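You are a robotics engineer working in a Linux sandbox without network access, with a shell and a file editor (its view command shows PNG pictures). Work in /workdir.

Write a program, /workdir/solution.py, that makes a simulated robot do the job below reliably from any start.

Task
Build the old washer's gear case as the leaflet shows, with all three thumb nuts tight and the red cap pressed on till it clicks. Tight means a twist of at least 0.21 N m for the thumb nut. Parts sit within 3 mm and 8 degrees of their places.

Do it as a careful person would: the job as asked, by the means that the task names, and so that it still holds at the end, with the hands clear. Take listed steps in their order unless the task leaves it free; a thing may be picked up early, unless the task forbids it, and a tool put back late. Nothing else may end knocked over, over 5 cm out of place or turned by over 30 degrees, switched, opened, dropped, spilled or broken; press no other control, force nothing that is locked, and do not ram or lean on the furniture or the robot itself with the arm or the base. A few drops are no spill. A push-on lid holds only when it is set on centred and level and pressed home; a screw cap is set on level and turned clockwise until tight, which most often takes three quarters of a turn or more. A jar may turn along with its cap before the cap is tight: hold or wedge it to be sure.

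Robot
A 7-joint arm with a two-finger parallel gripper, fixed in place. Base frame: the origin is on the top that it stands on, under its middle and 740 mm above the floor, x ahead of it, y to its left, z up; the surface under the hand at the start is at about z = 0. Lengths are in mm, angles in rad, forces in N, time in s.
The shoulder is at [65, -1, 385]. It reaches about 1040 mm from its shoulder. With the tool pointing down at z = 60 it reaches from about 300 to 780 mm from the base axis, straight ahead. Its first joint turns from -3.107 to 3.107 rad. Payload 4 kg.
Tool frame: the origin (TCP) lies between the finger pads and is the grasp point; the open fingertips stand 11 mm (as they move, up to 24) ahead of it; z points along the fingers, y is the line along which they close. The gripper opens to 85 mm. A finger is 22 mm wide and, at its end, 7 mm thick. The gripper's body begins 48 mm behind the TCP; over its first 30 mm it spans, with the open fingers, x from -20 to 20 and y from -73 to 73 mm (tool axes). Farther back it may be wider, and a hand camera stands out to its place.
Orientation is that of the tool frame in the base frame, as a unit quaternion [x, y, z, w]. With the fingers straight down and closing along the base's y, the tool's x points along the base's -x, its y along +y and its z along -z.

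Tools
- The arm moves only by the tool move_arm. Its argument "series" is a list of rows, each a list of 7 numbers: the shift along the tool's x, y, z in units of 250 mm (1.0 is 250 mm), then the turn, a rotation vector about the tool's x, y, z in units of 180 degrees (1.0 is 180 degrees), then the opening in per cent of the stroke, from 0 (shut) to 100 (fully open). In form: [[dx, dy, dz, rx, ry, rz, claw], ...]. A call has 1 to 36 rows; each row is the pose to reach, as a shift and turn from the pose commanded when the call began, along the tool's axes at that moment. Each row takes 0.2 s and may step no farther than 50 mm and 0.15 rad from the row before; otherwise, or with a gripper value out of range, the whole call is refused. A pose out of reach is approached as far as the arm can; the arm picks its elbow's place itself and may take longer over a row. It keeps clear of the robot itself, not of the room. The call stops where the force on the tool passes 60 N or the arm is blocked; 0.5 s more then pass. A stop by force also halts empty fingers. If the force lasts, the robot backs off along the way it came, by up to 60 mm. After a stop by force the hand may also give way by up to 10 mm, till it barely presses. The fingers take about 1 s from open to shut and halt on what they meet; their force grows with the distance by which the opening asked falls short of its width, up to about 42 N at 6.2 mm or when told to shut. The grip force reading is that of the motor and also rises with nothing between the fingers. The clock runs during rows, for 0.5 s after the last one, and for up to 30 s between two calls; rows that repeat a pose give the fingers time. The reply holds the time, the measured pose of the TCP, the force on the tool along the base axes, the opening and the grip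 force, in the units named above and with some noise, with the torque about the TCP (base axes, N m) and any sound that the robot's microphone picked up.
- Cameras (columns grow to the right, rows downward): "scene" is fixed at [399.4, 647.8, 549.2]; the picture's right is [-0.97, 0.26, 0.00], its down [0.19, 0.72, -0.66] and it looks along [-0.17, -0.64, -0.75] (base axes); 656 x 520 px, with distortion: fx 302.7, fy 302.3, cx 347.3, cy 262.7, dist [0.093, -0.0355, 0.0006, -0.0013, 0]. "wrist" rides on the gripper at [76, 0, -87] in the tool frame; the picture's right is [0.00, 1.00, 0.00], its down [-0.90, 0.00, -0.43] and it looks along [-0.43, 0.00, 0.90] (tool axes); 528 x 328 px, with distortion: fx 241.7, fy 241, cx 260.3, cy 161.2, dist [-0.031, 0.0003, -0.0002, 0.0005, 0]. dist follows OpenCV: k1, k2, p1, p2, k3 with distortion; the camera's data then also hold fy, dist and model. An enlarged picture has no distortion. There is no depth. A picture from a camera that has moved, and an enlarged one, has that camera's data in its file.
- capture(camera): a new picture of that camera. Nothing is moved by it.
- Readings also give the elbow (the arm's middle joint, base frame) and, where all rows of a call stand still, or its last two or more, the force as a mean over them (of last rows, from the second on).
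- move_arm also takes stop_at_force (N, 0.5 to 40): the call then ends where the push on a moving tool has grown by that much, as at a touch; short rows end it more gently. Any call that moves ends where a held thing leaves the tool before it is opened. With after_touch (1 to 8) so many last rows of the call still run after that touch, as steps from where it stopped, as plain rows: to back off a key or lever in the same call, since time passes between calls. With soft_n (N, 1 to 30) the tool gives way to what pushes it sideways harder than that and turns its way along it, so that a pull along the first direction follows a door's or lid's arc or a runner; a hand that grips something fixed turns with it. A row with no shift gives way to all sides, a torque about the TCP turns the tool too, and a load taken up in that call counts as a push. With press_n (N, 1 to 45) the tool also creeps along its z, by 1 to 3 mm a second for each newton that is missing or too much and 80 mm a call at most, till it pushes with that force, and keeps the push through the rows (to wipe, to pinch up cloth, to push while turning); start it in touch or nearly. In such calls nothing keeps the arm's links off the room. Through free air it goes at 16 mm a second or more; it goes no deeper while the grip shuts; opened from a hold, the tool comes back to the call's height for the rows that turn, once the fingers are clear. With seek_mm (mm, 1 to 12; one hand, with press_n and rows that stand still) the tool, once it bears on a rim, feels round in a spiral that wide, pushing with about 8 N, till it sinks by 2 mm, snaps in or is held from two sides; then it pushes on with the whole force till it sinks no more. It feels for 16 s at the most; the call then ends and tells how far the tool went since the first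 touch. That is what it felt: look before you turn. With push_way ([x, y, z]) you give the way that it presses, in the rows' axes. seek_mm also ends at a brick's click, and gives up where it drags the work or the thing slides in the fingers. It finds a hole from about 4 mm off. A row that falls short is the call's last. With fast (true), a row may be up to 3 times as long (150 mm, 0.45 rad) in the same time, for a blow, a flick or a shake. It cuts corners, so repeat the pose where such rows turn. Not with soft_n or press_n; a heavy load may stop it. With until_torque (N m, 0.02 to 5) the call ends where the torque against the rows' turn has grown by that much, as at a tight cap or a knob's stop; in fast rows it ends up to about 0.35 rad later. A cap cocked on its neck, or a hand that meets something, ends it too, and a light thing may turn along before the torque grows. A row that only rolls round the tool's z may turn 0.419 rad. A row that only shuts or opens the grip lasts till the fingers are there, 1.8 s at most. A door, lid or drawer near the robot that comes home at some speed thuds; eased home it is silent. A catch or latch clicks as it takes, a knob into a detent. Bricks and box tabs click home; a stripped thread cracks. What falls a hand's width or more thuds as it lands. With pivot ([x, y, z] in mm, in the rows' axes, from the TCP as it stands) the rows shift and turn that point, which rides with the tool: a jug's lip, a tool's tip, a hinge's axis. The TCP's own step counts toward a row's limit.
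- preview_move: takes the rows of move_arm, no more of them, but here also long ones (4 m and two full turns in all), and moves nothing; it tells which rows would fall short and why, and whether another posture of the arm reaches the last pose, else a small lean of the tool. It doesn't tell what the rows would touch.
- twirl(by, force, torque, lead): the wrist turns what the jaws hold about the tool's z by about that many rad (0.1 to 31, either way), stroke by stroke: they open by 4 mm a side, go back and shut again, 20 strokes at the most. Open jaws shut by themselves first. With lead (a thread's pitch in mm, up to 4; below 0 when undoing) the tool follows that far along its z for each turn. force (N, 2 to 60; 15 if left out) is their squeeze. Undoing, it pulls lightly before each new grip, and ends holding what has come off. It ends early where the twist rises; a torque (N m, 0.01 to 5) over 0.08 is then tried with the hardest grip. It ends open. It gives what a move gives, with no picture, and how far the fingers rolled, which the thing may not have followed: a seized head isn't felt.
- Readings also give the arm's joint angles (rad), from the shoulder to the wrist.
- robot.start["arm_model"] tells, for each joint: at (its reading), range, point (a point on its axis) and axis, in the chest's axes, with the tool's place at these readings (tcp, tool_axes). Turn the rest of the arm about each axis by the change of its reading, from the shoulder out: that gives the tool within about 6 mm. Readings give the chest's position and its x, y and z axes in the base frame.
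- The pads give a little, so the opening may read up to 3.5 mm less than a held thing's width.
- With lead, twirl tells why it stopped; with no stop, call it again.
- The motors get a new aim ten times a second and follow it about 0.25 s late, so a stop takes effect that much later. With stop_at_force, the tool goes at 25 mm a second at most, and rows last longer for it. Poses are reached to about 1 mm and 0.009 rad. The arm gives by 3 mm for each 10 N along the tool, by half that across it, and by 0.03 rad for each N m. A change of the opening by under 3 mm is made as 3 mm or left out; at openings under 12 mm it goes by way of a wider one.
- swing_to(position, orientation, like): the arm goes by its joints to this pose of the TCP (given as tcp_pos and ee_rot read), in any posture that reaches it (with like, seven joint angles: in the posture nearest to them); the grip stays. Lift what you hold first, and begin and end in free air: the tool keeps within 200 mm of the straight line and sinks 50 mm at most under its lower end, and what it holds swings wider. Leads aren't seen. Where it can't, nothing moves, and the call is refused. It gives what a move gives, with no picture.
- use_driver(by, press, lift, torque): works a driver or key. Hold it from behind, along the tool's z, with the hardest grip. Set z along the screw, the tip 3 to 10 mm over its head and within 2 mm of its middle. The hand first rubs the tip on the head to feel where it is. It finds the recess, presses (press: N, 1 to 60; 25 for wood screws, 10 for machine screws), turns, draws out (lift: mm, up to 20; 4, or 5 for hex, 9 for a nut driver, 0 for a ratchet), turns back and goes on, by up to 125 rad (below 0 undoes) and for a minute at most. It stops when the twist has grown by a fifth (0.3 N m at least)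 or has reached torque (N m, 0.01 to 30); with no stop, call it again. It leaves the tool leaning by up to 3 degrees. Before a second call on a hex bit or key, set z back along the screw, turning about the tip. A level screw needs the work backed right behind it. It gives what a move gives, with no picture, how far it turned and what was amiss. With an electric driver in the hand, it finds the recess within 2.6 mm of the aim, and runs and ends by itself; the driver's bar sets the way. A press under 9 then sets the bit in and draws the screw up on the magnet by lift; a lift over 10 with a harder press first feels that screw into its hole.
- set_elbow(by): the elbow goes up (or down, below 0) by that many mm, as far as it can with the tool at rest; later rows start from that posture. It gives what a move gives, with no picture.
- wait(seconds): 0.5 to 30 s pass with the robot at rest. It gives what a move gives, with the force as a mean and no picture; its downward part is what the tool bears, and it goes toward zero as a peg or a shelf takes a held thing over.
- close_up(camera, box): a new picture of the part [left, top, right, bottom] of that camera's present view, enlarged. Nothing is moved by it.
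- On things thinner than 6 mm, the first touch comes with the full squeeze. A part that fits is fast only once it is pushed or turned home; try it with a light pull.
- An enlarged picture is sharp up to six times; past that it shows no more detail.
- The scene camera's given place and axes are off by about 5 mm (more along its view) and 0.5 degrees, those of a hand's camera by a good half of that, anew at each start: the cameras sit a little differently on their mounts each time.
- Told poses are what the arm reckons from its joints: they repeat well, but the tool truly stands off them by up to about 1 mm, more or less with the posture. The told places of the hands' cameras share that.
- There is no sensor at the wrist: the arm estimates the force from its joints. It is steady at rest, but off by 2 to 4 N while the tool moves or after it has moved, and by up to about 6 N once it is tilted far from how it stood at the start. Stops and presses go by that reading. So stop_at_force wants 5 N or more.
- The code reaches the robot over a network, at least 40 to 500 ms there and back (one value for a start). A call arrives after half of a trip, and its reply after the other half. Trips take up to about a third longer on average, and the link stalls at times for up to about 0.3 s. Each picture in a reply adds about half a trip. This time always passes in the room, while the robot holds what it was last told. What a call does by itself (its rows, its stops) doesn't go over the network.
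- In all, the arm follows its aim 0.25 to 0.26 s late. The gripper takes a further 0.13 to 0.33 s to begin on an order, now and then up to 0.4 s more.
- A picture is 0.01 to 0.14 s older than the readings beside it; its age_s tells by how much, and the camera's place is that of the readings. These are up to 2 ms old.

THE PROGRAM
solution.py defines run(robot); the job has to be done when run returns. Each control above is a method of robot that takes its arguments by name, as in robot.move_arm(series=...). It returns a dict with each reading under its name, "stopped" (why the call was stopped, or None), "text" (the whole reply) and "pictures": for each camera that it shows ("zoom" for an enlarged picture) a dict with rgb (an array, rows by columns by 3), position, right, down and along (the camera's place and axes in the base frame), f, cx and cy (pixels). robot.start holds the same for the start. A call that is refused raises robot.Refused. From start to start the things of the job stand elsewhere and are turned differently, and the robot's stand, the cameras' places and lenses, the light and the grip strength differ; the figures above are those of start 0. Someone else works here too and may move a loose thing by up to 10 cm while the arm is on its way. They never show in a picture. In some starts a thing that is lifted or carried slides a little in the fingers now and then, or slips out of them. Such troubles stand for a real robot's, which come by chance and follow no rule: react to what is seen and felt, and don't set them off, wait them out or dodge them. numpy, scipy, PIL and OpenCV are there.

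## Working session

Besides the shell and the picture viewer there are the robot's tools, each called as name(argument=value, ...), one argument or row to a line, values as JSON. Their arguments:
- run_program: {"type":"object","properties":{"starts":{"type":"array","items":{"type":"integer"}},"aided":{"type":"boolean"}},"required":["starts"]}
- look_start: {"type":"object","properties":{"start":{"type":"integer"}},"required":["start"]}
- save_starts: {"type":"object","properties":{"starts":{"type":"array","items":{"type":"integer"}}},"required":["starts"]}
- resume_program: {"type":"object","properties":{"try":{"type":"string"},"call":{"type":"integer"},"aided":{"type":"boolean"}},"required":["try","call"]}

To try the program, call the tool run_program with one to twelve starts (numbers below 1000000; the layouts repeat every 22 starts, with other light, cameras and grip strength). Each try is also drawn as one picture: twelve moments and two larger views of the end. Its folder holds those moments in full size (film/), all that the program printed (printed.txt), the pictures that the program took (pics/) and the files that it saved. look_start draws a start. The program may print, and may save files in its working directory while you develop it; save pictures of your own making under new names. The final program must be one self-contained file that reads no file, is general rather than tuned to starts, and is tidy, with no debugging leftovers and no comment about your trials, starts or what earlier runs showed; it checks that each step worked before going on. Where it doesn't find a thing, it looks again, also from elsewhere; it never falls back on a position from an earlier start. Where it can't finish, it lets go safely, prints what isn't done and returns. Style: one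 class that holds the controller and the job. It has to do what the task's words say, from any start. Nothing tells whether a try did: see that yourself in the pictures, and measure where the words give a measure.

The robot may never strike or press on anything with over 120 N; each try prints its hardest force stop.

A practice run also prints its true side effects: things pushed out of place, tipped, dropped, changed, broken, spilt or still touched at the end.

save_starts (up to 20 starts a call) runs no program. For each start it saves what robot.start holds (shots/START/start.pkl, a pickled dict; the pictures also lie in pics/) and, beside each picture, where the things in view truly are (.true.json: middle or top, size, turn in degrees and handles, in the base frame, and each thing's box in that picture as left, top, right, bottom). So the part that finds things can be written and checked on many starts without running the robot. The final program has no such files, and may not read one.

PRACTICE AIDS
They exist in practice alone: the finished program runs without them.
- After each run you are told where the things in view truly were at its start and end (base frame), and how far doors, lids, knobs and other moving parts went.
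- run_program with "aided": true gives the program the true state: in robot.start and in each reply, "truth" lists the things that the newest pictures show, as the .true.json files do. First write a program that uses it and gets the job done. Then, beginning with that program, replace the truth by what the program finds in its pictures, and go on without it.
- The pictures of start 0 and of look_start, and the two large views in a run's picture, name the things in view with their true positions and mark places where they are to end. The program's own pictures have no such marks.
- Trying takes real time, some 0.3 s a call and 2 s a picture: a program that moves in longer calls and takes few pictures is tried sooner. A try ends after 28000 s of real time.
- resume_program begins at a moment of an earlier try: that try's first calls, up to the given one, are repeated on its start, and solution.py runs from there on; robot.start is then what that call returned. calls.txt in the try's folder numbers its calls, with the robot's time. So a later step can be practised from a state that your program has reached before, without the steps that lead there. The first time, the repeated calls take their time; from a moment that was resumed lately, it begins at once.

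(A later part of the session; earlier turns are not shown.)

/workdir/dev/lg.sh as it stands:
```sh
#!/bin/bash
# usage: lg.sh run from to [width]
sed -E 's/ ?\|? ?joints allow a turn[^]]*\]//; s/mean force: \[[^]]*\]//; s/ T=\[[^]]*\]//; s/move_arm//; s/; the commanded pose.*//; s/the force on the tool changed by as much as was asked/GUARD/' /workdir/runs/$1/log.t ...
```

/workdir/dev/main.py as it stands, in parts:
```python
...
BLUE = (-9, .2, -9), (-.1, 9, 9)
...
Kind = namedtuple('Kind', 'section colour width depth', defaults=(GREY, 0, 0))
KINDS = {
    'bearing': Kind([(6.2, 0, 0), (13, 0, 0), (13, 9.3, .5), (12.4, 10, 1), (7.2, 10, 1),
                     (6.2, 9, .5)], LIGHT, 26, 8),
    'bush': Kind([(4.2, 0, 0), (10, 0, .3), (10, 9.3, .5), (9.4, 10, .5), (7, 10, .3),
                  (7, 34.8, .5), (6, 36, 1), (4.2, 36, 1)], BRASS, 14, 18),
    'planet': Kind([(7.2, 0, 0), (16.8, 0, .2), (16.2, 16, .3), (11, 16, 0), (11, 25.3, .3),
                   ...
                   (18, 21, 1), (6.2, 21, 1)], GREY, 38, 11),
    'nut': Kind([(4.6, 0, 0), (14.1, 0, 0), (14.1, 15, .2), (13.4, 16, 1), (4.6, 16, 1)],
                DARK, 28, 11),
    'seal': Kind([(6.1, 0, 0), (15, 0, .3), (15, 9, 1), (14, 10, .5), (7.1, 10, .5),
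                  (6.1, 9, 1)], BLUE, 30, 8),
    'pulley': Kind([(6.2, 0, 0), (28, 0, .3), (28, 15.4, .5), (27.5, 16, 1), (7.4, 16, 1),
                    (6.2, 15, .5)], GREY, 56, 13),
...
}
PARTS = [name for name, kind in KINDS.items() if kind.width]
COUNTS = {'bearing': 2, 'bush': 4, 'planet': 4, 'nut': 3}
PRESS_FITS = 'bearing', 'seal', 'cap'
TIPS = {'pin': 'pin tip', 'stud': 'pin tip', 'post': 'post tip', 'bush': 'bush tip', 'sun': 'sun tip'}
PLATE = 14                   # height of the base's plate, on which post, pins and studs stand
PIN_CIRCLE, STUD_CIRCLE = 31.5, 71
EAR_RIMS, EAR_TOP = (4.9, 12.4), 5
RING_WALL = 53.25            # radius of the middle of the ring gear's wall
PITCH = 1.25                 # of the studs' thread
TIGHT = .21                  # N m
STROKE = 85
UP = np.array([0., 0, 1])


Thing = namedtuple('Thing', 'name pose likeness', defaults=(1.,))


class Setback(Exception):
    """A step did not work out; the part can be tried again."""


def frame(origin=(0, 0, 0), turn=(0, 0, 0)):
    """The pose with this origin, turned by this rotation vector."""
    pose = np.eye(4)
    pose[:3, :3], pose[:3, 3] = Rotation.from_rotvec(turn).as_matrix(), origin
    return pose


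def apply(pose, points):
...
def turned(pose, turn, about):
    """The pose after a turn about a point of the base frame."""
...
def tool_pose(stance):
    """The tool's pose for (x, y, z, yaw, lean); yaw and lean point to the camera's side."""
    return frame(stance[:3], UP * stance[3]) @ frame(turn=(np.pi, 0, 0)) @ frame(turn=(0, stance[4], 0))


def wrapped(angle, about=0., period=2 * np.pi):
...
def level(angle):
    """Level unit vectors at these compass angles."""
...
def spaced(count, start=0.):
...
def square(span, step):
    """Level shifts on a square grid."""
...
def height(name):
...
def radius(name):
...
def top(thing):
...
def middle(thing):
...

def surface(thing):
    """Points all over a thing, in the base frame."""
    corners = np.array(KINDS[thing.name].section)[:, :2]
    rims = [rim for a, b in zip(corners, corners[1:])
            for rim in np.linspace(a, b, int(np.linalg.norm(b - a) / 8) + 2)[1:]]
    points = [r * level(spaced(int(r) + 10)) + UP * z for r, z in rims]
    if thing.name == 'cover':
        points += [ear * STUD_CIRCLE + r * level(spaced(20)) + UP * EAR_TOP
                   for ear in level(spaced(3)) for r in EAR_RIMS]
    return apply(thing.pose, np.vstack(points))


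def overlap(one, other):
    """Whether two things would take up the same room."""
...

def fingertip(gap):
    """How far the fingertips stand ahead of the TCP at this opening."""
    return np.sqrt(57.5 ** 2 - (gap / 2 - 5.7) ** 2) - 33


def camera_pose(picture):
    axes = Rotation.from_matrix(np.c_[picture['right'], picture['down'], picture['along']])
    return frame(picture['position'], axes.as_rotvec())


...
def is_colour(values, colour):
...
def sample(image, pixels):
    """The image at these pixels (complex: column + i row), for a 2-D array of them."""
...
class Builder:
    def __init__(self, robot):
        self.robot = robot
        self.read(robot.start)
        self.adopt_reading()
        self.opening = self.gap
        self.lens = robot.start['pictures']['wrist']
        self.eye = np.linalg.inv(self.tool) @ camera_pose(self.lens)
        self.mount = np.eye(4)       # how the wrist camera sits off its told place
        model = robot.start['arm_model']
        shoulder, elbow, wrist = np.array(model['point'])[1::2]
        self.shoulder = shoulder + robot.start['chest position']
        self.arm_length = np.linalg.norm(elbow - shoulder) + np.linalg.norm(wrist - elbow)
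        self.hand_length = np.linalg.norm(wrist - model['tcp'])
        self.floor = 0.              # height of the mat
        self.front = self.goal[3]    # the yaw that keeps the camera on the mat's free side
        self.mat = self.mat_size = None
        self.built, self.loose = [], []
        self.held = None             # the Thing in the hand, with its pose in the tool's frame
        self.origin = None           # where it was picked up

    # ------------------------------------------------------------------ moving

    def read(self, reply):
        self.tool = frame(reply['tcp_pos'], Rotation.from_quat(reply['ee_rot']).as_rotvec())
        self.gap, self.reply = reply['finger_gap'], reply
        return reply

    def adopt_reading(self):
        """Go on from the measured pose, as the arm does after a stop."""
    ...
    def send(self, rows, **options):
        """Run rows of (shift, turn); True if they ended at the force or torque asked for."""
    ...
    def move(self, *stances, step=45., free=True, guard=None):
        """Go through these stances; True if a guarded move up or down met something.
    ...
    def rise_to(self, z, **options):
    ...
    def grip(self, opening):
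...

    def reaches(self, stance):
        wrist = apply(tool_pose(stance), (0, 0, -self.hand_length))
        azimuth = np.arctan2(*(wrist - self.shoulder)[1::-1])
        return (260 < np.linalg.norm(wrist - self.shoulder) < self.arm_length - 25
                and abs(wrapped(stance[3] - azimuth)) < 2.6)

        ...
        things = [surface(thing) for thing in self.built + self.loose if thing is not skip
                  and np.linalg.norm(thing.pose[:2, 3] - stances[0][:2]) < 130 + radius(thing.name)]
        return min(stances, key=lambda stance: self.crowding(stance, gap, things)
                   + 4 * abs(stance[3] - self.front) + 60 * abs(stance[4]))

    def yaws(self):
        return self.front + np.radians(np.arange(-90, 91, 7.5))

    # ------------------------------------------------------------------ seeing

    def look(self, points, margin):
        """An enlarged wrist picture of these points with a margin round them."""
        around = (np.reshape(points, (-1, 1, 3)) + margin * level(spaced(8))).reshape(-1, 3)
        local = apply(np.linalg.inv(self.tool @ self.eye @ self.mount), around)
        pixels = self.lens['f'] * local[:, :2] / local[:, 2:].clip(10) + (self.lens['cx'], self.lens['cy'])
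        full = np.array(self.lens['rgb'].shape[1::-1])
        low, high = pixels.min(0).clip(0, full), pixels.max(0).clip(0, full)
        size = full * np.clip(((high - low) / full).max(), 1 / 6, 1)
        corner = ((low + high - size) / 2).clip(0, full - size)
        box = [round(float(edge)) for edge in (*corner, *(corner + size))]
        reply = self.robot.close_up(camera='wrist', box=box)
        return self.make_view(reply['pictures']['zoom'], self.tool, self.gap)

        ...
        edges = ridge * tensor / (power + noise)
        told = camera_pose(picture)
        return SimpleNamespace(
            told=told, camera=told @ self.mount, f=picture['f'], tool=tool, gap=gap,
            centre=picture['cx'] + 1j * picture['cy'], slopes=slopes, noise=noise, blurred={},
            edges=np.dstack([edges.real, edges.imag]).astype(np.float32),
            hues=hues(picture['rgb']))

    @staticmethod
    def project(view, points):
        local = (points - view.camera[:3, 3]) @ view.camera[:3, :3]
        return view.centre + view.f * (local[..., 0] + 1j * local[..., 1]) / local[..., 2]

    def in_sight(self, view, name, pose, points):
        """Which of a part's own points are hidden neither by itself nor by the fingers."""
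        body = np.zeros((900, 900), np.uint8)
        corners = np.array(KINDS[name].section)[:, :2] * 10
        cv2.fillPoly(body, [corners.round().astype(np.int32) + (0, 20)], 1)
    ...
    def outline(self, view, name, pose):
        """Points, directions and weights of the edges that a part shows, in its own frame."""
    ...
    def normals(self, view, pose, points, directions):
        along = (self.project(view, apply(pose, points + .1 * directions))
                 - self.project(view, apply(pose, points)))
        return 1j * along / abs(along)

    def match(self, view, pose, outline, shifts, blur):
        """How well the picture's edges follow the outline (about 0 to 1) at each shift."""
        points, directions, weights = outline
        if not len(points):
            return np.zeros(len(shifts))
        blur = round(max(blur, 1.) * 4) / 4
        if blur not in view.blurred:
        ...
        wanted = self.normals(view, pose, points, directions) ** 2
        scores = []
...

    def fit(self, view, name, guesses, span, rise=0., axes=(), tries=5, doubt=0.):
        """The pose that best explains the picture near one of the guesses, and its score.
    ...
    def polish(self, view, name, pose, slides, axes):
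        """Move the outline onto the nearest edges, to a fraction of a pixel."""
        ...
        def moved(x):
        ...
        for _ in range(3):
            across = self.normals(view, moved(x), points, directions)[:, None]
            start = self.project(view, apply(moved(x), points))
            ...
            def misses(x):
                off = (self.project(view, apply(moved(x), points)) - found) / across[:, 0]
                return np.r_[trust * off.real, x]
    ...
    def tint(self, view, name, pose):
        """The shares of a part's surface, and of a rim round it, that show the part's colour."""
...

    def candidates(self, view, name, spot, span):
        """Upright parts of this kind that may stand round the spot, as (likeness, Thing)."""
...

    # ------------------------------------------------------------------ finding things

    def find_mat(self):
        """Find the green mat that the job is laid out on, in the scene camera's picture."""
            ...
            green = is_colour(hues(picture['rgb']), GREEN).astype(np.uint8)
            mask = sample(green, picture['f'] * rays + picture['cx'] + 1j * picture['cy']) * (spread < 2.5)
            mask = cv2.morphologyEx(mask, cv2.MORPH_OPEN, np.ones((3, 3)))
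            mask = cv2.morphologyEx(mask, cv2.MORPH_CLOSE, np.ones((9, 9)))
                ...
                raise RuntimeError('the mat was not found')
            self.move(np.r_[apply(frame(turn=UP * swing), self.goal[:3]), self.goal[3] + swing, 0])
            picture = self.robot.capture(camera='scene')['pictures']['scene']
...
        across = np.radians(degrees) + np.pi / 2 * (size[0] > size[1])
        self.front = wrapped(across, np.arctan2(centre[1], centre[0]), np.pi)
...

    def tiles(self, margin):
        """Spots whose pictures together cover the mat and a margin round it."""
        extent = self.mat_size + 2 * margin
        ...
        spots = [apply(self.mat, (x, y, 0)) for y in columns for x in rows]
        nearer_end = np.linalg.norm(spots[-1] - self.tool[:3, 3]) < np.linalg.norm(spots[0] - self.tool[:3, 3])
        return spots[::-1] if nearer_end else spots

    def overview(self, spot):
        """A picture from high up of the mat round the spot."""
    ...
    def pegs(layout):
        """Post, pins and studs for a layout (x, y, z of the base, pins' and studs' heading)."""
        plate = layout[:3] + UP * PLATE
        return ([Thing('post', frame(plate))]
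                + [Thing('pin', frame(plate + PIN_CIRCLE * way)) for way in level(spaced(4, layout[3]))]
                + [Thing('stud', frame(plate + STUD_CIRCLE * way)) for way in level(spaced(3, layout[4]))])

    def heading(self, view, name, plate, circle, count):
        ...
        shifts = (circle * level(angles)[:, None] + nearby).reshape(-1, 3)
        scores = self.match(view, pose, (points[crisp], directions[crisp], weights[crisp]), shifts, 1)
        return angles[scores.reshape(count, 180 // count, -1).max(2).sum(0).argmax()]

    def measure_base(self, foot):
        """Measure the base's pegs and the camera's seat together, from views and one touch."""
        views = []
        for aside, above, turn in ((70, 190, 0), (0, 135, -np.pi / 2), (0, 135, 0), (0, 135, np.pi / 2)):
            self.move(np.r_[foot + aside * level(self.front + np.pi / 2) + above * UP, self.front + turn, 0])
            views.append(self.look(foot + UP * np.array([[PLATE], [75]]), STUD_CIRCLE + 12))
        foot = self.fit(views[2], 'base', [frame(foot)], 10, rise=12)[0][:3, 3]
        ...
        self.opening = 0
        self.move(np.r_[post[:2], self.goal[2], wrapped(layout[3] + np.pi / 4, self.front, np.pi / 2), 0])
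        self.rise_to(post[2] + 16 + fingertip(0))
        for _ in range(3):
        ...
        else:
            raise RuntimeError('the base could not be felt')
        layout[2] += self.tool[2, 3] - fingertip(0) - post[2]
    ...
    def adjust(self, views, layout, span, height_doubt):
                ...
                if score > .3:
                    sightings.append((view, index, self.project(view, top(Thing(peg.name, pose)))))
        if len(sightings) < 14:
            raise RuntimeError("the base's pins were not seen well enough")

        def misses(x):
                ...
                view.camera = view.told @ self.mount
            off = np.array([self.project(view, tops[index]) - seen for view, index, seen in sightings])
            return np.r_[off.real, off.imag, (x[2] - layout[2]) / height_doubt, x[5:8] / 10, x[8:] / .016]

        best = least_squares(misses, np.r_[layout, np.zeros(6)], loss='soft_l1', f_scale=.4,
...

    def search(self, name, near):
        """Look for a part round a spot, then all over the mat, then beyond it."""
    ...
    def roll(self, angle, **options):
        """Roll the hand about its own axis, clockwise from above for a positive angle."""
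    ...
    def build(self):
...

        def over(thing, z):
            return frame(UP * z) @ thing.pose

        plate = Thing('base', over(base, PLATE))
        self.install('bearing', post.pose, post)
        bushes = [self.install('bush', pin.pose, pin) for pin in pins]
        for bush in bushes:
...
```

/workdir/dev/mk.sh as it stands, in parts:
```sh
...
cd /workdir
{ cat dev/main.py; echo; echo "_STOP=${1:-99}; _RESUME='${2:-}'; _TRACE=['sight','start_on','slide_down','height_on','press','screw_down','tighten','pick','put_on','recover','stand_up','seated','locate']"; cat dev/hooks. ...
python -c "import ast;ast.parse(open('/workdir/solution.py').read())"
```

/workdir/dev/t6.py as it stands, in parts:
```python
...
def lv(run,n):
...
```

View /tmp/m.png

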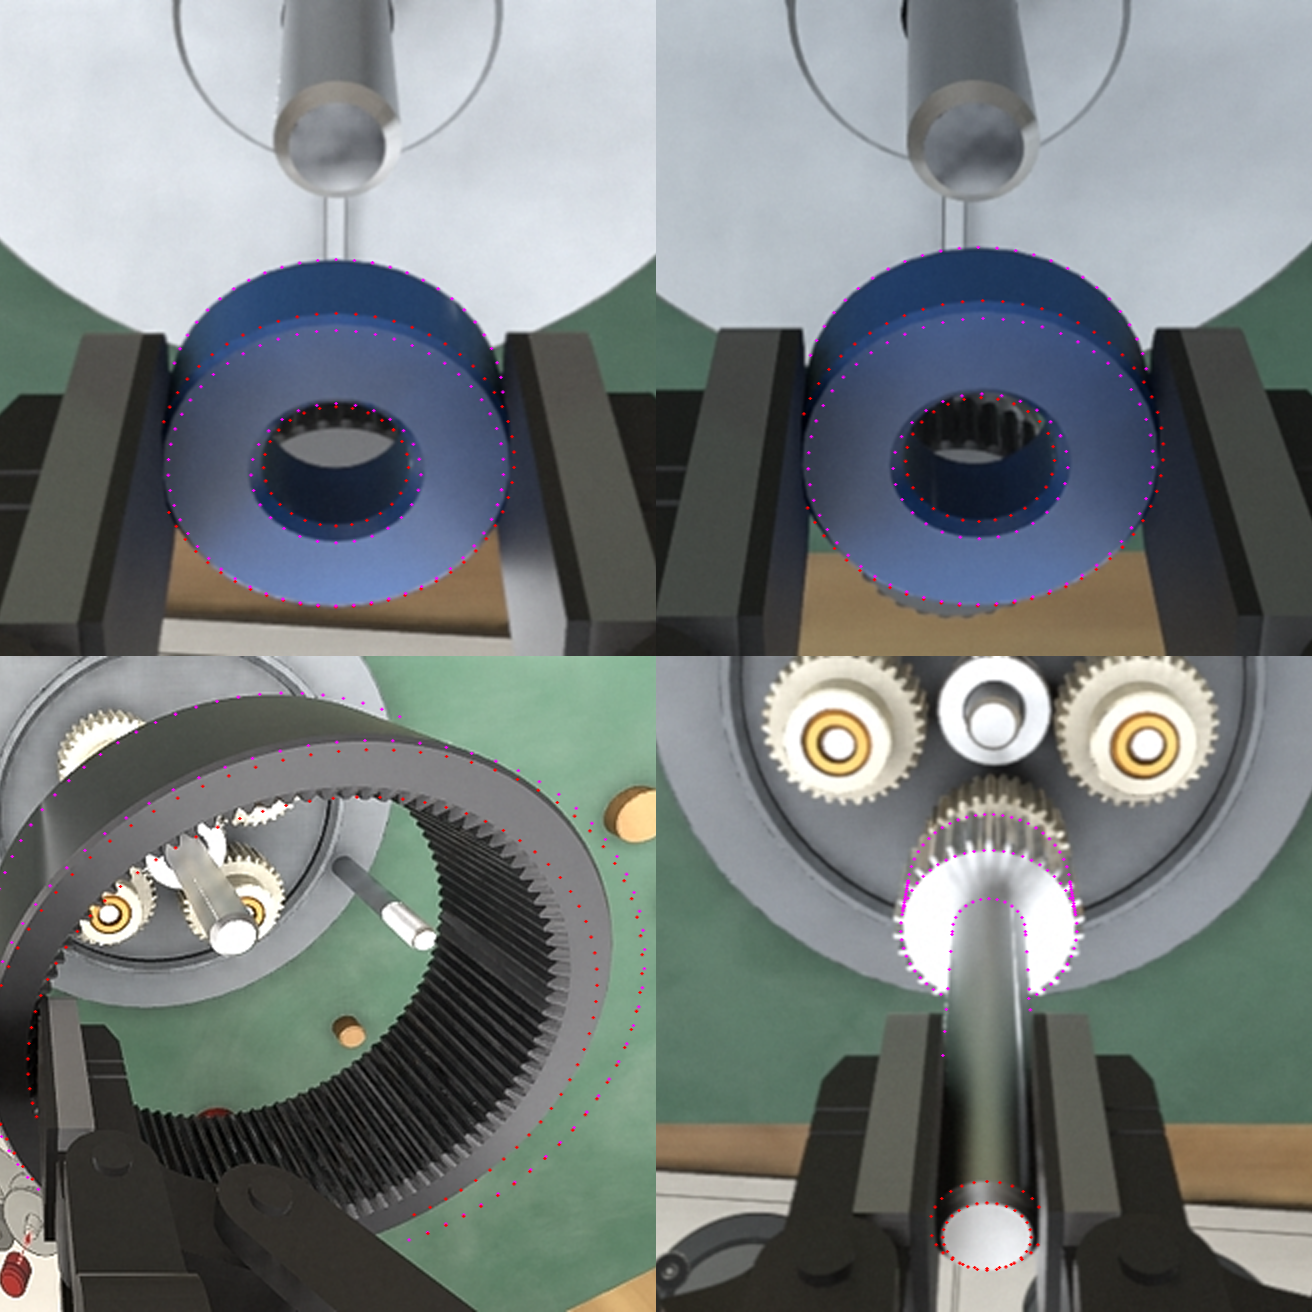

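```bash
cd /workdir/dev && cat > t8.py <<'EOF'
from t6 import *
import main
np.set_printoptions(precision=2,suppress=True)
# per-rim radial/height residuals from many views
for name in sys.argv[1:]:
    data=[]
    for run in ('012_start0','012_start1','012_start2','012_start3'):
        c=0
        for l in open(f'/workdir/runs/{run}/log.txt'):
            if l.startswith('#'): n=int(l.split()[0][1:])
            m=re.match(r'   fit (pick|sight) ([a-z ]+) \[(.*?)\].*score ([0-9.-]*).*d=\[(.*)\]',l)
            if m and m.group(2)==name and float(m.group(4))>.4 and c<2 and not (run=='012_start0' and n==672) and not(run=='012_start1' and n==246):
                b,v,p=lv(run,n); data.append([b,v,frame(eval(m.group(3)))]); c+=1
            elif m and m.group(2)==name: c+=1
    def total(repolish=False):
        t=0
        for d in data:
            b,v,pose=d
            if repolish:
                ray=top(Thing(name,pose))-v.camera[:3,3]; ray/=ray[2]; d[2]=pose=b.polish(v,name,pose,[ray*6],np.eye(3)[:2]*.1)
            t+=b.match(v,pose,b.outline(v,name,pose),np.zeros((1,3)),1)[0]
        return t/len(data)
    sec=KINDS[name].section; t0=best=total(True)
    for it in range(3):
        for i,c in enumerate(sec):
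            if not c[2]: continue
            for j in (0,1):
                if j==1 and (c[1]==height(name)): continue
                for step in (.15,-.15,.15,-.15,.3,-.3):
                    old=sec[i]; new=list(old); new[j]=round(new[j]+step,2); sec[i]=tuple(new)
                    t=total() if new[1]>=0 else 0
                    if t>best+.002: best=t
                    else: sec[i]=old
        best=total(True)
    print(name,len(data),'%.3f -> %.3f'%(t0,best),sec)
EOF
time python t8.py seal bearing nut planet pulley cap bush; cat > t9.py <<'EOF'
from t6 import *
np.set_printoptions(precision=3,suppress=True)
for run,n in (('012_start0',244),('012_start1',246),('012_start2',245),('012_start3',244)):
    b,v,p=lv(run,n); name=p['held'][0]; g=v.tool@p['held'][1]; T=v.tool; tips=apply(T,(0,0,20))
    gs=[turned(g,T[:3,0]*a,tips) for a in (0,*np.arange(-.24,.25,.03))]
    pose,sc=b.fit(v,name,gs,4,rise=4,axes=[.1*T[:3,0],.1*T[:3,1]])
    print(run,sc,(pose-g)[:3,3],(np.linalg.inv(T)@pose)[:3,2])
EOF
python t9.py; cd ..; dev/lg.sh 012_start1 244 254
```

```text
seal 7 0.580 -> 0.775 [(6.1, 0, 0), (15, 0.15, 0.3), (15, 9.0, 1), (14.45, 10, 0.5), (7.25, 10, 0.5), (6.25, 8.7, 1)]
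bearing 8 0.797 -> 0.797 [(6.2, 0, 0), (13, 0, 0), (13, 9.3, 0.5), (12.4, 10, 1), (7.2, 10, 1), (6.2, 9, 0.5)]
nut 8 0.644 -> 0.679 [(4.6, 0, 0), (14.1, 0, 0), (14.1, 15, 0.2), (13.4, 16, 1), (4.45, 16, 1)]
planet 8 0.603 -> 0.650 [(7.2, 0, 0), (17.1, 0, 0.2), (15.3, 16.0, 0.3), (11, 16, 0), (11, 25.3, 0.3), (10.5, 26, 0.6), (7.2, 26, 1)]
pulley 8 0.750 -> 0.810 [(6.2, 0, 0), (27.7, 0, 0.3), (27.55, 15.85, 0.5), (27.5, 16, 1), (7.4, 16, 1), (6.2, 15, 0.5)]
cap 7 0.785 -> 0.785 [(0, 0, 0), (11, 0, 0), (11, 0.8, 0.5), (11, 14, 1), (9, 16, 1), (0, 16, 0)]
bush 8 0.788 -> 0.810 [(4.2, 0, 0), (9.85, 0, 0.3), (10, 9.15, 0.5), (9.4, 10, 0.5), (7.15, 10, 0.3), (7, 34.8, 0.5), (6, 36, 1), (4.2, 36, 1)]
012_start0 0.5188882473302914 [ 0.373  0.26  -0.445] [ 0.001 -0.    -1.   ]
012_start1 0.5895315196956207 [-1.654 -1.482 -3.885] [-0.004  0.048 -0.999]
012_start2 0.5083677158408247 [-0.068 -1.125  0.702] [ 0.003 -0.004 -1.   ]
012_start3 0.5034549218823741 [0.003 0.116 0.432] [ 0.001 -0.006 -1.   ]
#244 t=308 r=10 [1] grip<pick  p=[562.3, 297.7, 63.1] F=[1.7, 0.7, -1.1] gap=10.4 gf=31.8 j7=1.11 
  -> pick None
#245 t=312 r=11 [12] travel<sight  p=[312.0, 306.9, 183.4] F=[2.3, 1.1, -2.8] gap=10.8 gf=32.1 j7=1.38 
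   fit sight ring [348.03, 343.66, 123.02] axis [0.014, 0.02] head 44.9 score 0.43 tint [1.0, 0.5] d=[-1.3, -1.1, -4.9]
  -> sight [350.03, 345.01, 47.68]
#247 t=313 r=3 [2] start_on<put_on  p=[314.7, 308.5, 113.7] F=[1.5, -0.2, -3.1] gap=10.8 gf=31.6 j7=1.35 
#248 t=314 r=2 [1] start_on<put_on  p=[314.1, 307.8, 110.2] F=[1.5, -0.7, -2.3] gap=10.8 gf=32.0 j7=1.35 
#249 t=315 r=3 [3] start_on<put_on  p=[314.0, 308.0, 103.0] F=[-0.1, 0.3, -2.3] gap=10.8 gf=31.3 j7=1.35 
  -> start_on True
#250 t=316 r=9 [6] slide_down<put_on {'stop_at_force': 9} p=[314.5, 308.4, 80.9] F=[1.6, 0.6, -0.9] gap=10.4 gf=32.1 j7=1.34 
  -> slide_down True
#251 t=317 r=11 [1] let_go<put_on  p=[314.4, 308.4, 80.7] F=[2.1, 0.8, -1.0] gap=10.4 gf=31.8 j7=1.34 
#252 t=319 r=8 [1] grip<let_go  p=[314.3, 308.2, 79.6] F=[1.6, -0.7, -0.5] gap=15.2 gf=0.1 j7=1.35 
  -> put_on None
#253 t=320 r=2 [2] withdraw<install  p=[314.2, 307.4, 153.8] F=[0.5, -0.3, -0.6] gap=15.2 gf=0.0 j7=1.40 
   fit height_on ring [350.86, 345.71, 21.97] axis [-0.006, -0.003] head 30.2 score 0.66 tint [1.0, 0.69] d=[0.8, 0.7, 0.3]
  -> height_on 0.2830717647122363
== install 13 cover at call 254 t=320 real=1131
real	0m11.875s
user	0m11.245s
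sys	0m0.223s
```

```bash
cd /workdir && cp dev/main.py dev/main_v1.py && grep -h "torque grew" runs/012_start0/log.txt | head -1 | cut -c150-500; grep -h "heard" runs/012_start0/log.txt | cut -c150-400; python - <<'EOF'
s=open('dev/main.py').read()
def rep(a,b):
    global s
    assert s.count(a)==1, (s.count(a),a)
    s=s.replace(a,b)
def between(a,b,new):
    global s
    i=s.index(a); j=s.index(b,i) if b else len(s)
    s=s[:i]+new+s[j:]

rep("""    'nut': Kind([(4.6, 0, 0), (14.1, 0, 0), (14.1, 15, .2), (13.4, 16, 1), (4.6, 16, 1)],""",
    """    'nut': Kind([(4.5, 0, 0), (14.1, 0, 0), (14.1, 15, .2), (13.4, 16, 1), (4.5, 16, 1)],""")
rep("""    'seal': Kind([(6.1, 0, 0), (15, 0, .3), (15, 9, 1), (14, 10, .5), (7.1, 10, .5),
                  (6.1, 9, 1)], BLUE, 30, 8),""","""    'seal': Kind([(6.2, 0, 0), (15, 0, .5), (15, 9, 1), (14.45, 10, .5), (7.25, 10, .5),
                  (6.2, 8.7, 1)], BLUE, 30, 8),""")
rep("(28, 0, .3), (28, 15.4, .5), (27.5, 16, 1)","(27.8, 0, .3), (27.8, 15.5, .3), (27.5, 16, 1)")
between("PARTS = [name","def frame(",'''PARTS = [name for name, kind in KINDS.items() if kind.width]
COUNTS = dict.fromkeys(PARTS, 1) | {'bearing': 2, 'bush': 4, 'planet': 4, 'nut': 3}
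PRESS_FITS = 'bearing', 'seal', 'cap'
TIPS = {'pin': 'pin tip', 'stud': 'pin tip', 'post': 'post tip', 'bush': 'bush tip',
        'sun': 'sun tip'}
PLATE = 14                   # height of the base's plate, on which post, pins and studs stand
PIN_CIRCLE, STUD_CIRCLE = 31.5, 71
EAR_RIMS, EAR_TOP = (4.9, 12.4), 5
RING_WALL = 53.25            # radius of the middle of the ring gear's wall
PITCH = 1.25                 # of the studs' thread
TIGHT = .21                  # N m
STROKE = 85                  # the gripper's widest opening
LEANS = -.63, 1.08           # how far the hand can lean before camera or wrist meet the mat
UP = np.array([0., 0, 1])

Thing = namedtuple('Thing', 'name pose likeness', defaults=(1.,))


class Setback(Exception):
    """A step did not work out; it can be tried again."""


''')
rep("""    return frame(stance[:3], UP * stance[3]) @ frame(turn=(np.pi, 0, 0)) @ frame(turn=(0, stance[4], 0))""",
"""    down = frame(stance[:3], UP * stance[3]) @ frame(turn=(np.pi, 0, 0))
    return down @ frame(turn=(0, stance[4], 0))""")
rep("""def surface(thing):""",'''def over(thing, z):
    """The thing's pose, raised by this much."""
    return frame(UP * z) @ thing.pose


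def surface(thing):''')
rep("""def fingertip(gap):""",'''def resting(name, turn, spot):
    """The pose of a part that is turned from upright and rests with its middle over the spot."""
    thing = Thing(name, frame(turn=turn))
    return frame(spot - np.r_[middle(thing)[:2], surface(thing)[:, 2].min()]) @ thing.pose


def attitudes(name):
    """Turns from upright in which a fallen part may come to rest."""
    tilts = (.2, .4) if radius(name) > 30 else (.35, .7, 1.05, 1.35, 1.65, 2.1, 2.6)
    turns = [tilt * way for tilt in tilts for way in level(spaced(int(26 * np.sin(tilt)) + 2))]
    flipped = [(np.pi, 0, 0)] * (name in ('bush', 'planet', 'cap'))
    return [(0, 0, 0)] + turns + flipped


def fingertip(gap):''')
rep("""def camera_pose(picture):""",'''def hand_boxes(gap):
    """The low and high corners of boxes that fill the hand, in the tool's frame with y >= 0."""
    side, tip = gap / 2, fingertip(gap)
    return np.array([[(-11, side, tip - 6), (11, side + 7, tip)],
                     [(-11, side, tip - 30), (11, side + 14, tip - 6)],
                     [(-20, side, tip - 42), (20, side + 24, tip - 25)],
                     [(-20, side, -48), (20, min(side + 40, 73), tip - 42)],
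                     [(-20, 0, -78), (20, 73, -48)],
                     [(-45, 0, -330), (45, 50, -78)],
                     [(40, 0, -115), (100, 45, -62)]]).transpose(1, 0, 2)


def camera_pose(picture):''')
rep("""        self.mat = self.mat_size = None
        self.built, self.loose = [], []
        self.held = None             # the Thing in the hand, with its pose in the tool's frame
        self.origin = None           # where it was picked up
""","""        self.mat = self.mat_size = None
        self.backdrop = None         # points of a slope behind the mat, where the leaflet stands
        self.built, self.loose = [], []
        self.held = None             # the Thing in the hand, with its pose in the tool's frame
        self.last_seen = None        # where to begin looking for a part that is missing
        self.tried = []              # grasps tried on the present part
""")
rep("""        self.robot = robot
        self.read(robot.start)""","""        self.robot = robot
        self.snapped = False         # whether a snap was heard since the last grasp
        self.read(robot.start)""")
rep("""        self.gap, self.reply = reply['finger_gap'], reply
        return reply""","""        self.gap, self.torque = reply['finger_gap'], reply['ft_torque'][2]
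        self.snapped |= 'snap' in reply['text'] or 'click' in reply['text']
        return reply""")
between("    def reaches(self, stance):","    # ------------------------------------------------------------------ seeing",'''    def roll(self, angle, sink=0., **options):
        """Roll the upright hand clockwise from above; True if it ended at the torque asked for."""
        count = int(abs(angle) / .41) + 1
        shares = np.arange(1, count + 1) / count
        met = self.send([(UP * sink * share, UP * angle * share) for share in shares], **options)
        if met:
            self.adopt_reading()
        else:
            self.goal -= 0, 0, sink, angle, 0
            self.aim = self.aim @ frame(UP * sink, UP * angle)
        return met

    def azimuth(self, point):
        return wrapped(np.arctan2(*(point - self.shoulder)[1::-1]), self.front)

    def reaches(self, stance):
        wrist = apply(tool_pose(stance), (0, 0, -self.hand_length))
        return (260 < np.linalg.norm(wrist - self.shoulder) < self.arm_length - 25
                and abs(stance[3] - self.azimuth(wrist)) < 2.6)

    def clear_height(self, stance):
        """The least height of the TCP at which hand and load pass over everything here."""
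        below = fingertip(min(self.opening, self.gap)) + 11 * abs(stance[4])
        width = self.gap / 2 + 55 + 200 * (abs(stance[4]) > .4)
        if self.held:
            pose = tool_pose(np.r_[0, 0, 0, stance[3:]]) @ self.held.pose
            load = surface(Thing(self.held.name, pose))
            spread = np.hypot(*load.T[:2]).max()
            below, width = max(below, .08 * spread - load[:, 2].min()), max(width, spread + 20)
        tops = [middle(thing)[2] + height(thing.name) / 2 * abs(thing.pose[2, 2])
                + radius(thing.name) * np.hypot(*thing.pose[:2, 2])
                for things, doubt in ((self.built, 0), (self.loose, 60)) for thing in things
                if np.linalg.norm(middle(thing)[:2] - stance[:2])
                < width + radius(thing.name) + doubt]
        return max(tops + [self.floor + height('ring')]) + 12 + below

    def withdraw(self):
        """Rise straight out of whatever is near, unless the hand is clear already."""
        if self.goal[2] < self.clear_height(self.goal) - 1:
            self.rise_to(self.clear_height(self.goal))

    def travel(self, stance):
        """Go straight up, across as low as is safe, and stop above or at the stance."""
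        corners = [self.goal, stance]
        if max(abs(self.goal[4]), abs(stance[4])) > .4:
            corners[1:1] = [np.r_[corner[:4], 0] for corner in corners]
        path = np.vstack([
            np.linspace(a, b, 2 + int(max(np.linalg.norm((b - a)[:2]) / 30, abs(b - a)[4] / .13)))
            for a, b in zip(corners, corners[1:])])
        heights = np.array([self.clear_height(point) for point in path])
        heights[0], heights[-1] = max(heights[0], self.goal[2]), max(heights[-1], stance[2])
        end = np.r_[stance[:2], heights[-1], stance[3:]]
        apart = abs(np.arange(len(path)) - np.arange(len(path))[:, None]).clip(1) - 1
        heights = (heights - 25 * apart).max(1)
        path[:, 2] = np.minimum(np.maximum.accumulate(heights),
                                np.maximum.accumulate(heights[::-1])[::-1])
        self.move(*path, end)

    def roomiest(self, choices, gap, skip=None):
        """Of (cost, stance) choices, the stance that is cheapest once crowding is counted in."""
        things = [surface(thing) for thing in self.built + self.loose if thing is not skip]
        things.append(self.backdrop)
        points, firsts = np.vstack(things), np.cumsum([0] + [len(some) for some in things[:-1]])
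        low, high = hand_boxes(gap)
        best, least = None, np.inf
        for cost, stance in sorted(choices, key=lambda choice: choice[0]):
            if cost < least and self.reaches(stance) and self.reaches(stance + (0, 0, 80, 0, 0)):
                local = apply(np.linalg.inv(tool_pose(stance)), points)[:, None]
                local[..., 1] = abs(local[..., 1])
                room = np.linalg.norm(local - local.clip(low, high), axis=2).min(1)
                cost += ((7 - np.minimum.reduceat(room, firsts)).clip(0) ** 2).sum()
                cost += 150 * (room < 1).any()
                if cost < least:
                    best, least = stance, cost
        if best is None:
            raise Setback('the place is out of reach')
        return best

    def yaws(self, span=90, step=7.5):
        """(cost, yaw) for yaws round the one that keeps the camera on the mat's free side."""
        turns = np.radians(np.arange(-span, span + 1, step))
        return zip(4 * abs(turns), self.front + turns)

''')
rep("""        pixels = self.lens['f'] * local[:, :2] / local[:, 2:].clip(10) + (self.lens['cx'], self.lens['cy'])
""","""        pixels = self.lens['f'] * local[:, :2] / local[:, 2:].clip(10)
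        pixels += self.lens['cx'], self.lens['cy']
""")
rep("""        reply = self.robot.close_up(camera='wrist', box=box)
""","""        reply = self.read(self.robot.close_up(camera='wrist', box=box))
""")
rep("""        return 1j * along / abs(along)""","""        return 1j * along / (abs(along) + 1e-9)""")
rep("""        across = self.normals(view, moved(x), points, directions)[:, None]""" if False else "            across = self.normals(view, moved(x), points, directions)[:, None]","            across = self.normals(view, moved(x), points, directions)[:, None]")
rep("""                off = (self.project(view, apply(moved(x), points)) - found) / across[:, 0]""",
    """                off = (self.project(view, apply(moved(x), points)) - found) * across[:, 0].conj()""")
between("    def candidates(self","    # ------------------------------------------------------------------ finding things",'''    def judge(self, view, name, pose, score):
        """A fitted part as a Thing, with how like it looks in outline and colour together."""
        inside, outside = self.tint(view, name, pose)
        return Thing(name, pose, score * (1 + inside - outside) / 2 * (inside > .25))

    def fit_tilted(self, view, name, guesses, span, rise):
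        """Like fit, for a part whose axis may point anywhere near that of a guess."""
        pose, score = self.fit(view, name, guesses, span, rise, tries=2)
        for step in (.14, .07, .03):
            guesses = [turned(pose, pose[:3, :3] @ turn, middle(Thing(name, pose)))
                       for turn in square(step, step).reshape(-1, 3)]
            pose, score = self.fit(view, name, guesses, 3, min(rise, 5), .1 * pose[:3, :2].T, 1)
        return pose, score

    def candidates(self, view, name, spot, span, fallen=False):
        """Parts of this kind that may stand round the spot or, if fallen, lie there anyhow."""
        poses = [resting(name, turn, spot) for turn in (attitudes(name) if fallen else [0 * UP])]
        shifts = square(span, 2.5)
        scale = view.f / np.linalg.norm(spot - view.camera[:3, 3])
        coloured = is_colour(view.hues, KINDS[name].colour).astype(np.float32)
        coloured = cv2.blur(coloured, (int(2 * radius(name) * scale) + 1,) * 2)
        likely = sample(coloured, self.project(view, shifts + middle(Thing(name, poses[0])))) > .12
        scores = np.zeros((len(poses), *likely.shape))
        for pose, layer in zip(poses, scores):
            points, directions, weights = self.outline(view, name, pose)
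            crisp = np.flatnonzero(weights > (.1 if fallen else .5))[::2]
            outline = points[crisp], directions[crisp], weights[crisp]
            layer[likely] = self.match(view, pose, outline, shifts[likely], 1.5 * scale)
        best = scores.max(0)
        peaks = np.argwhere((best == maximum_filter(best, 5)) & (best > .16))
        count, found = 7 if radius(name) < 20 else 2, []
        for row, column in sorted(peaks, key=lambda peak: -best[tuple(peak)])[:6 * count]:
            nearby = scores[:, max(row - 1, 0):row + 2, max(column - 1, 0):column + 2].max((1, 2))
            guesses = [frame(shifts[row, column]) @ poses[k] for k in np.argsort(-nearby)[:4]]
            guess = Thing(name, guesses[0])
            known = fallen and any(np.linalg.norm(middle(guess) - middle(other)) < 8
                                   for other in self.built + self.loose if other.name == name)
            if len(found) == count or known or self.tint(view, *guess[:2])[0] < .3:
                continue
            if name == 'cover':
                guesses = [guess.pose @ frame(turn=UP * a) for a in np.arange(0, 2.09, .07)]
            fitted = (self.fit_tilted(view, name, guesses, 4, 12) if fallen
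                      else self.fit(view, name, guesses, 3, 15 * (name == 'base'), tries=1))
            found.append(self.judge(view, name, *fitted))
        return found

''')
rep("""        if not len(points):
            return np.zeros(len(shifts))""","""        if not len(points) or not len(shifts):
            return np.zeros(len(shifts))""")
rep("""        self.mat, self.mat_size = frame((*centre, 0), UP * self.front), np.sort(size)
""","""        self.mat, self.mat_size = frame((*centre, 0), UP * self.front), np.sort(size)
        behind, along = np.mgrid[0:300:20, -500:500:20].reshape(2, -1)
        self.backdrop = apply(self.mat, np.c_[-min(size) / 2 - behind, along, 1.2 * behind])
""")
rep("""            mask = sample(green, picture['f'] * rays + picture['cx'] + 1j * picture['cy']) * (spread < 2.5)
""","""            pixels = picture['f'] * rays + picture['cx'] + 1j * picture['cy']
            mask = sample(green, pixels) * (spread < 2.5)
""")
rep("""            self.move(np.r_[apply(frame(turn=UP * swing), self.goal[:3]), self.goal[3] + swing, 0])
""","""            aside = apply(frame(turn=UP * swing), self.goal[:3])
            self.move(np.r_[aside, self.goal[3] + swing, 0])
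""")
rep("""        centre, size, degrees = cv2.minAreaRect(cells[labels == areas.argmax() + 1, :2].astype(np.float32))
""","""        mat = cells[labels == areas.argmax() + 1, :2]
        centre, size, degrees = cv2.minAreaRect(mat.astype(np.float32))
""")
rep("""        nearer_end = np.linalg.norm(spots[-1] - self.tool[:3, 3]) < np.linalg.norm(spots[0] - self.tool[:3, 3])
        return spots[::-1] if nearer_end else spots
""","""        first, last = (np.linalg.norm(spots[k] - self.tool[:3, 3]) for k in (0, -1))
        return spots[::-1] if last < first else spots
""")
between("    def overview(self","    @staticmethod\n    def pegs",'''    def overview(self, spot, turn=0., above=285.):
        """A picture from high up of the mat round the spot."""
        spot, yaw = np.r_[spot[:2], self.floor], self.front + turn
        stance = np.r_[spot + 20 * level(yaw) + above * UP, yaw, 0]
        while np.linalg.norm(stance[:2] - self.shoulder[:2]) > 400 and not self.reaches(stance):
            stance[:2] += .02 * (self.shoulder - spot)[:2]
        self.opening = STROKE
        self.travel(stance)
        return self.look(spot, above / 1.9)

    def take_stock(self, view, spot):
        """Enter the upright parts that the view shows round the spot, in place of those known."""
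        spot = np.r_[spot[:2], self.floor]
        self.loose = [thing for thing in self.loose if np.linalg.norm(middle(thing) - spot) > 130]
        wanted = [name for name in PARTS if self.count(name, self.built) < COUNTS[name]]
        self.enter([thing for name in wanted for thing in self.candidates(view, name, spot, 175)])

    def enter(self, found):
        """Add to the loose parts; where two claim the same room, keep the likelier one."""
        found, self.loose = found + self.loose, []
        for thing in sorted(found, key=lambda thing: -thing.likeness - radius(thing.name) / 150):
            others = self.built + self.loose
            if (thing.likeness > .33 and self.count(thing.name, others) < COUNTS[thing.name]
                    and not any(overlap(thing, other) for other in others)):
                self.loose.append(thing)

    @staticmethod
    def count(name, things):
        return sum(thing.name == name for thing in things)

    def survey(self):
        """Find the base, measure it, and list the parts."""
        self.find_mat()
        for margin in (0, 0, 120):
            try:
                views = [(self.overview(spot), spot) for spot in self.tiles(margin)]
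                found = [thing for view, spot in views
                         for thing in self.candidates(view, 'base', spot, 175)
                         if thing.likeness > .3]
                if not found:
                    raise Setback('it was not found')
                self.measure_base(max(found, key=lambda thing: thing.likeness).pose[:3, 3])
                break
            except Setback as setback:
                print(f'base: {setback}')
                self.rise_to(max(self.goal[2], 200))
        else:
            raise RuntimeError('the base could not be measured')
        for view, spot in views:
            view.camera = view.told @ self.mount
            self.take_stock(view, spot)

''')
rep("""        return ([Thing('post', frame(plate))]
                + [Thing('pin', frame(plate + PIN_CIRCLE * way)) for way in level(spaced(4, layout[3]))]
                + [Thing('stud', frame(plate + STUD_CIRCLE * way)) for way in level(spaced(3, layout[4]))])
""","""        pins = plate + PIN_CIRCLE * level(spaced(4, layout[3]))
        studs = plate + STUD_CIRCLE * level(spaced(3, layout[4]))
        return [Thing(name, frame(foot)) for name, feet
                in (('post', [plate]), ('pin', pins), ('stud', studs)) for foot in feet]
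""")
rep("""        scores = self.match(view, pose, (points[crisp], directions[crisp], weights[crisp]), shifts, 1)
""","""        outline = points[crisp], directions[crisp], weights[crisp]
        scores = self.match(view, pose, outline, shifts, 1)
""")
rep("""        for aside, above, turn in ((70, 190, 0), (0, 135, -np.pi / 2), (0, 135, 0), (0, 135, np.pi / 2)):
            self.move(np.r_[foot + aside * level(self.front + np.pi / 2) + above * UP, self.front + turn, 0])
""","""        for aside, above, turn in ((70, 190, 0), (0, 135, -1.57), (0, 135, 0), (0, 135, 1.57)):
            place = foot + aside * level(self.front + np.pi / 2) + above * UP
            self.move(np.r_[place, self.front + turn, 0])
""")
rep("""        self.move(np.r_[post[:2], self.goal[2], wrapped(layout[3] + np.pi / 4, self.front, np.pi / 2), 0])
""","""        between_pins = wrapped(layout[3] + np.pi / 4, self.front, np.pi / 2)
        self.move(np.r_[post[:2], self.goal[2], between_pins, 0])
""")
rep("raise RuntimeError('the base could not be felt')","raise Setback('its post was not felt')")
rep("""raise RuntimeError("the base's pins were not seen well enough")""","raise Setback('its pins were not seen well enough')")
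rep("""                    sightings.append((view, index, self.project(view, top(Thing(peg.name, pose)))))
""","""                    seen = self.project(view, top(Thing(peg.name, pose)))
                    sightings.append((view, index, seen))
""")
rep("""            off = np.array([self.project(view, tops[index]) - seen for view, index, seen in sightings])
            return np.r_[off.real, off.imag, (x[2] - layout[2]) / height_doubt, x[5:8] / 10, x[8:] / .016]
""","""            off = np.array([self.project(view, tops[k]) - seen for view, k, seen in sightings])
            return np.r_[off.real, off.imag, (x[2] - layout[2]) / height_doubt,
                         x[5:8] / 10, x[8:] / .016]
""")
between("    def search(self",None,'''    def search(self, name):
        """Look for a missing part where it was last seen, then all over the mat, then beyond."""
        base = self.built[0].pose[:3, 3]
        looks = [(self.last_seen, 0., 285.), (self.last_seen, -1.3, 200.), (base, 1.3, 200.)]
        looks += [(spot, 0., 285.) for spot in self.tiles(0)]
        if not self.count(name, self.loose):
            looks += [(spot, 0., 285.) for spot in self.tiles(130)]
        for spot, turn, above in looks:
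            spot, view = np.r_[spot[:2], self.floor], self.overview(spot, turn, above)
            if above > 250:
                self.take_stock(view, spot)
            if self.count(name, self.built + self.loose) == COUNTS[name]:
                return
            found = self.candidates(view, name, spot, .6 * above, fallen=True)
            if np.linalg.norm(spot - base) < 200:
                for z in (PLATE, 36, 58):
                    found += self.candidates(view, name, base + UP * z, 85, fallen=True)
            self.enter(found)
            if self.count(name, self.built + self.loose) == COUNTS[name]:
                return

    def locate(self, thing):
        """Look closely at a loose part and return it as it is seen now."""
        name, (x, y, z) = thing.name, middle(thing)
        self.opening = min(2 * radius(name), KINDS[name].width + 12) + 6
        hover = [(cost + 60 * lean, np.r_[x, y, z + 20, yaw, lean])
                 for cost, yaw in self.yaws() for lean in np.arange(6) * .07]
        self.travel(min((choice for choice in hover if self.reaches(choice[1] + (0, 0, 90, 0, 0))),
                        key=lambda choice: choice[0], default=hover[72])[1])
        view = self.look(surface(thing), 12)
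        spins = np.radians([0, -2, 2, -4, 4, -6, 6]) if name == 'cover' else [0]
        guesses = [thing.pose @ frame(turn=UP * spin) for spin in spins]
        pose, score = self.fit(view, name, guesses, 11, 12, [.1 * UP] * (name == 'cover'))
        if thing.pose[2, 2] < 1 or score < .42:
            anyhow = [frame(middle(thing), turn) @ frame(-UP * height(name) / 2)
                      for turn in attitudes(name) if radius(name) < 30]
            others = [self.fit_tilted(view, name, some, 11, 16) for some in (guesses, anyhow) if some]
            pose, score = max([(pose, score + .05 * (pose[2, 2] == 1)), *others],
                              key=lambda fitted: fitted[1])
        lift = surface(Thing(name, pose))[:, 2].min() - self.floor
        seen = self.judge(view, name, pose, score)
        if lift < -4 or seen.likeness < .27 or any(overlap(seen, other) for other in self.built):
            self.last_seen = middle(thing)
            return None
        ray = top(seen) - view.camera[:3, 3]
        return seen._replace(pose=frame(-ray * lift / ray[2] * (lift < 3.5)) @ pose)

    # ------------------------------------------------------------------ handling parts

    def grasps(self, thing):
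        """(cost, stance) for the ways in which the fingers can close on a part."""
        kind, axis, tall = KINDS[thing.name], thing.pose[:3, 2], height(thing.name)
        standing, ground = axis[2] > .8, surface(thing)[:, 2].min()
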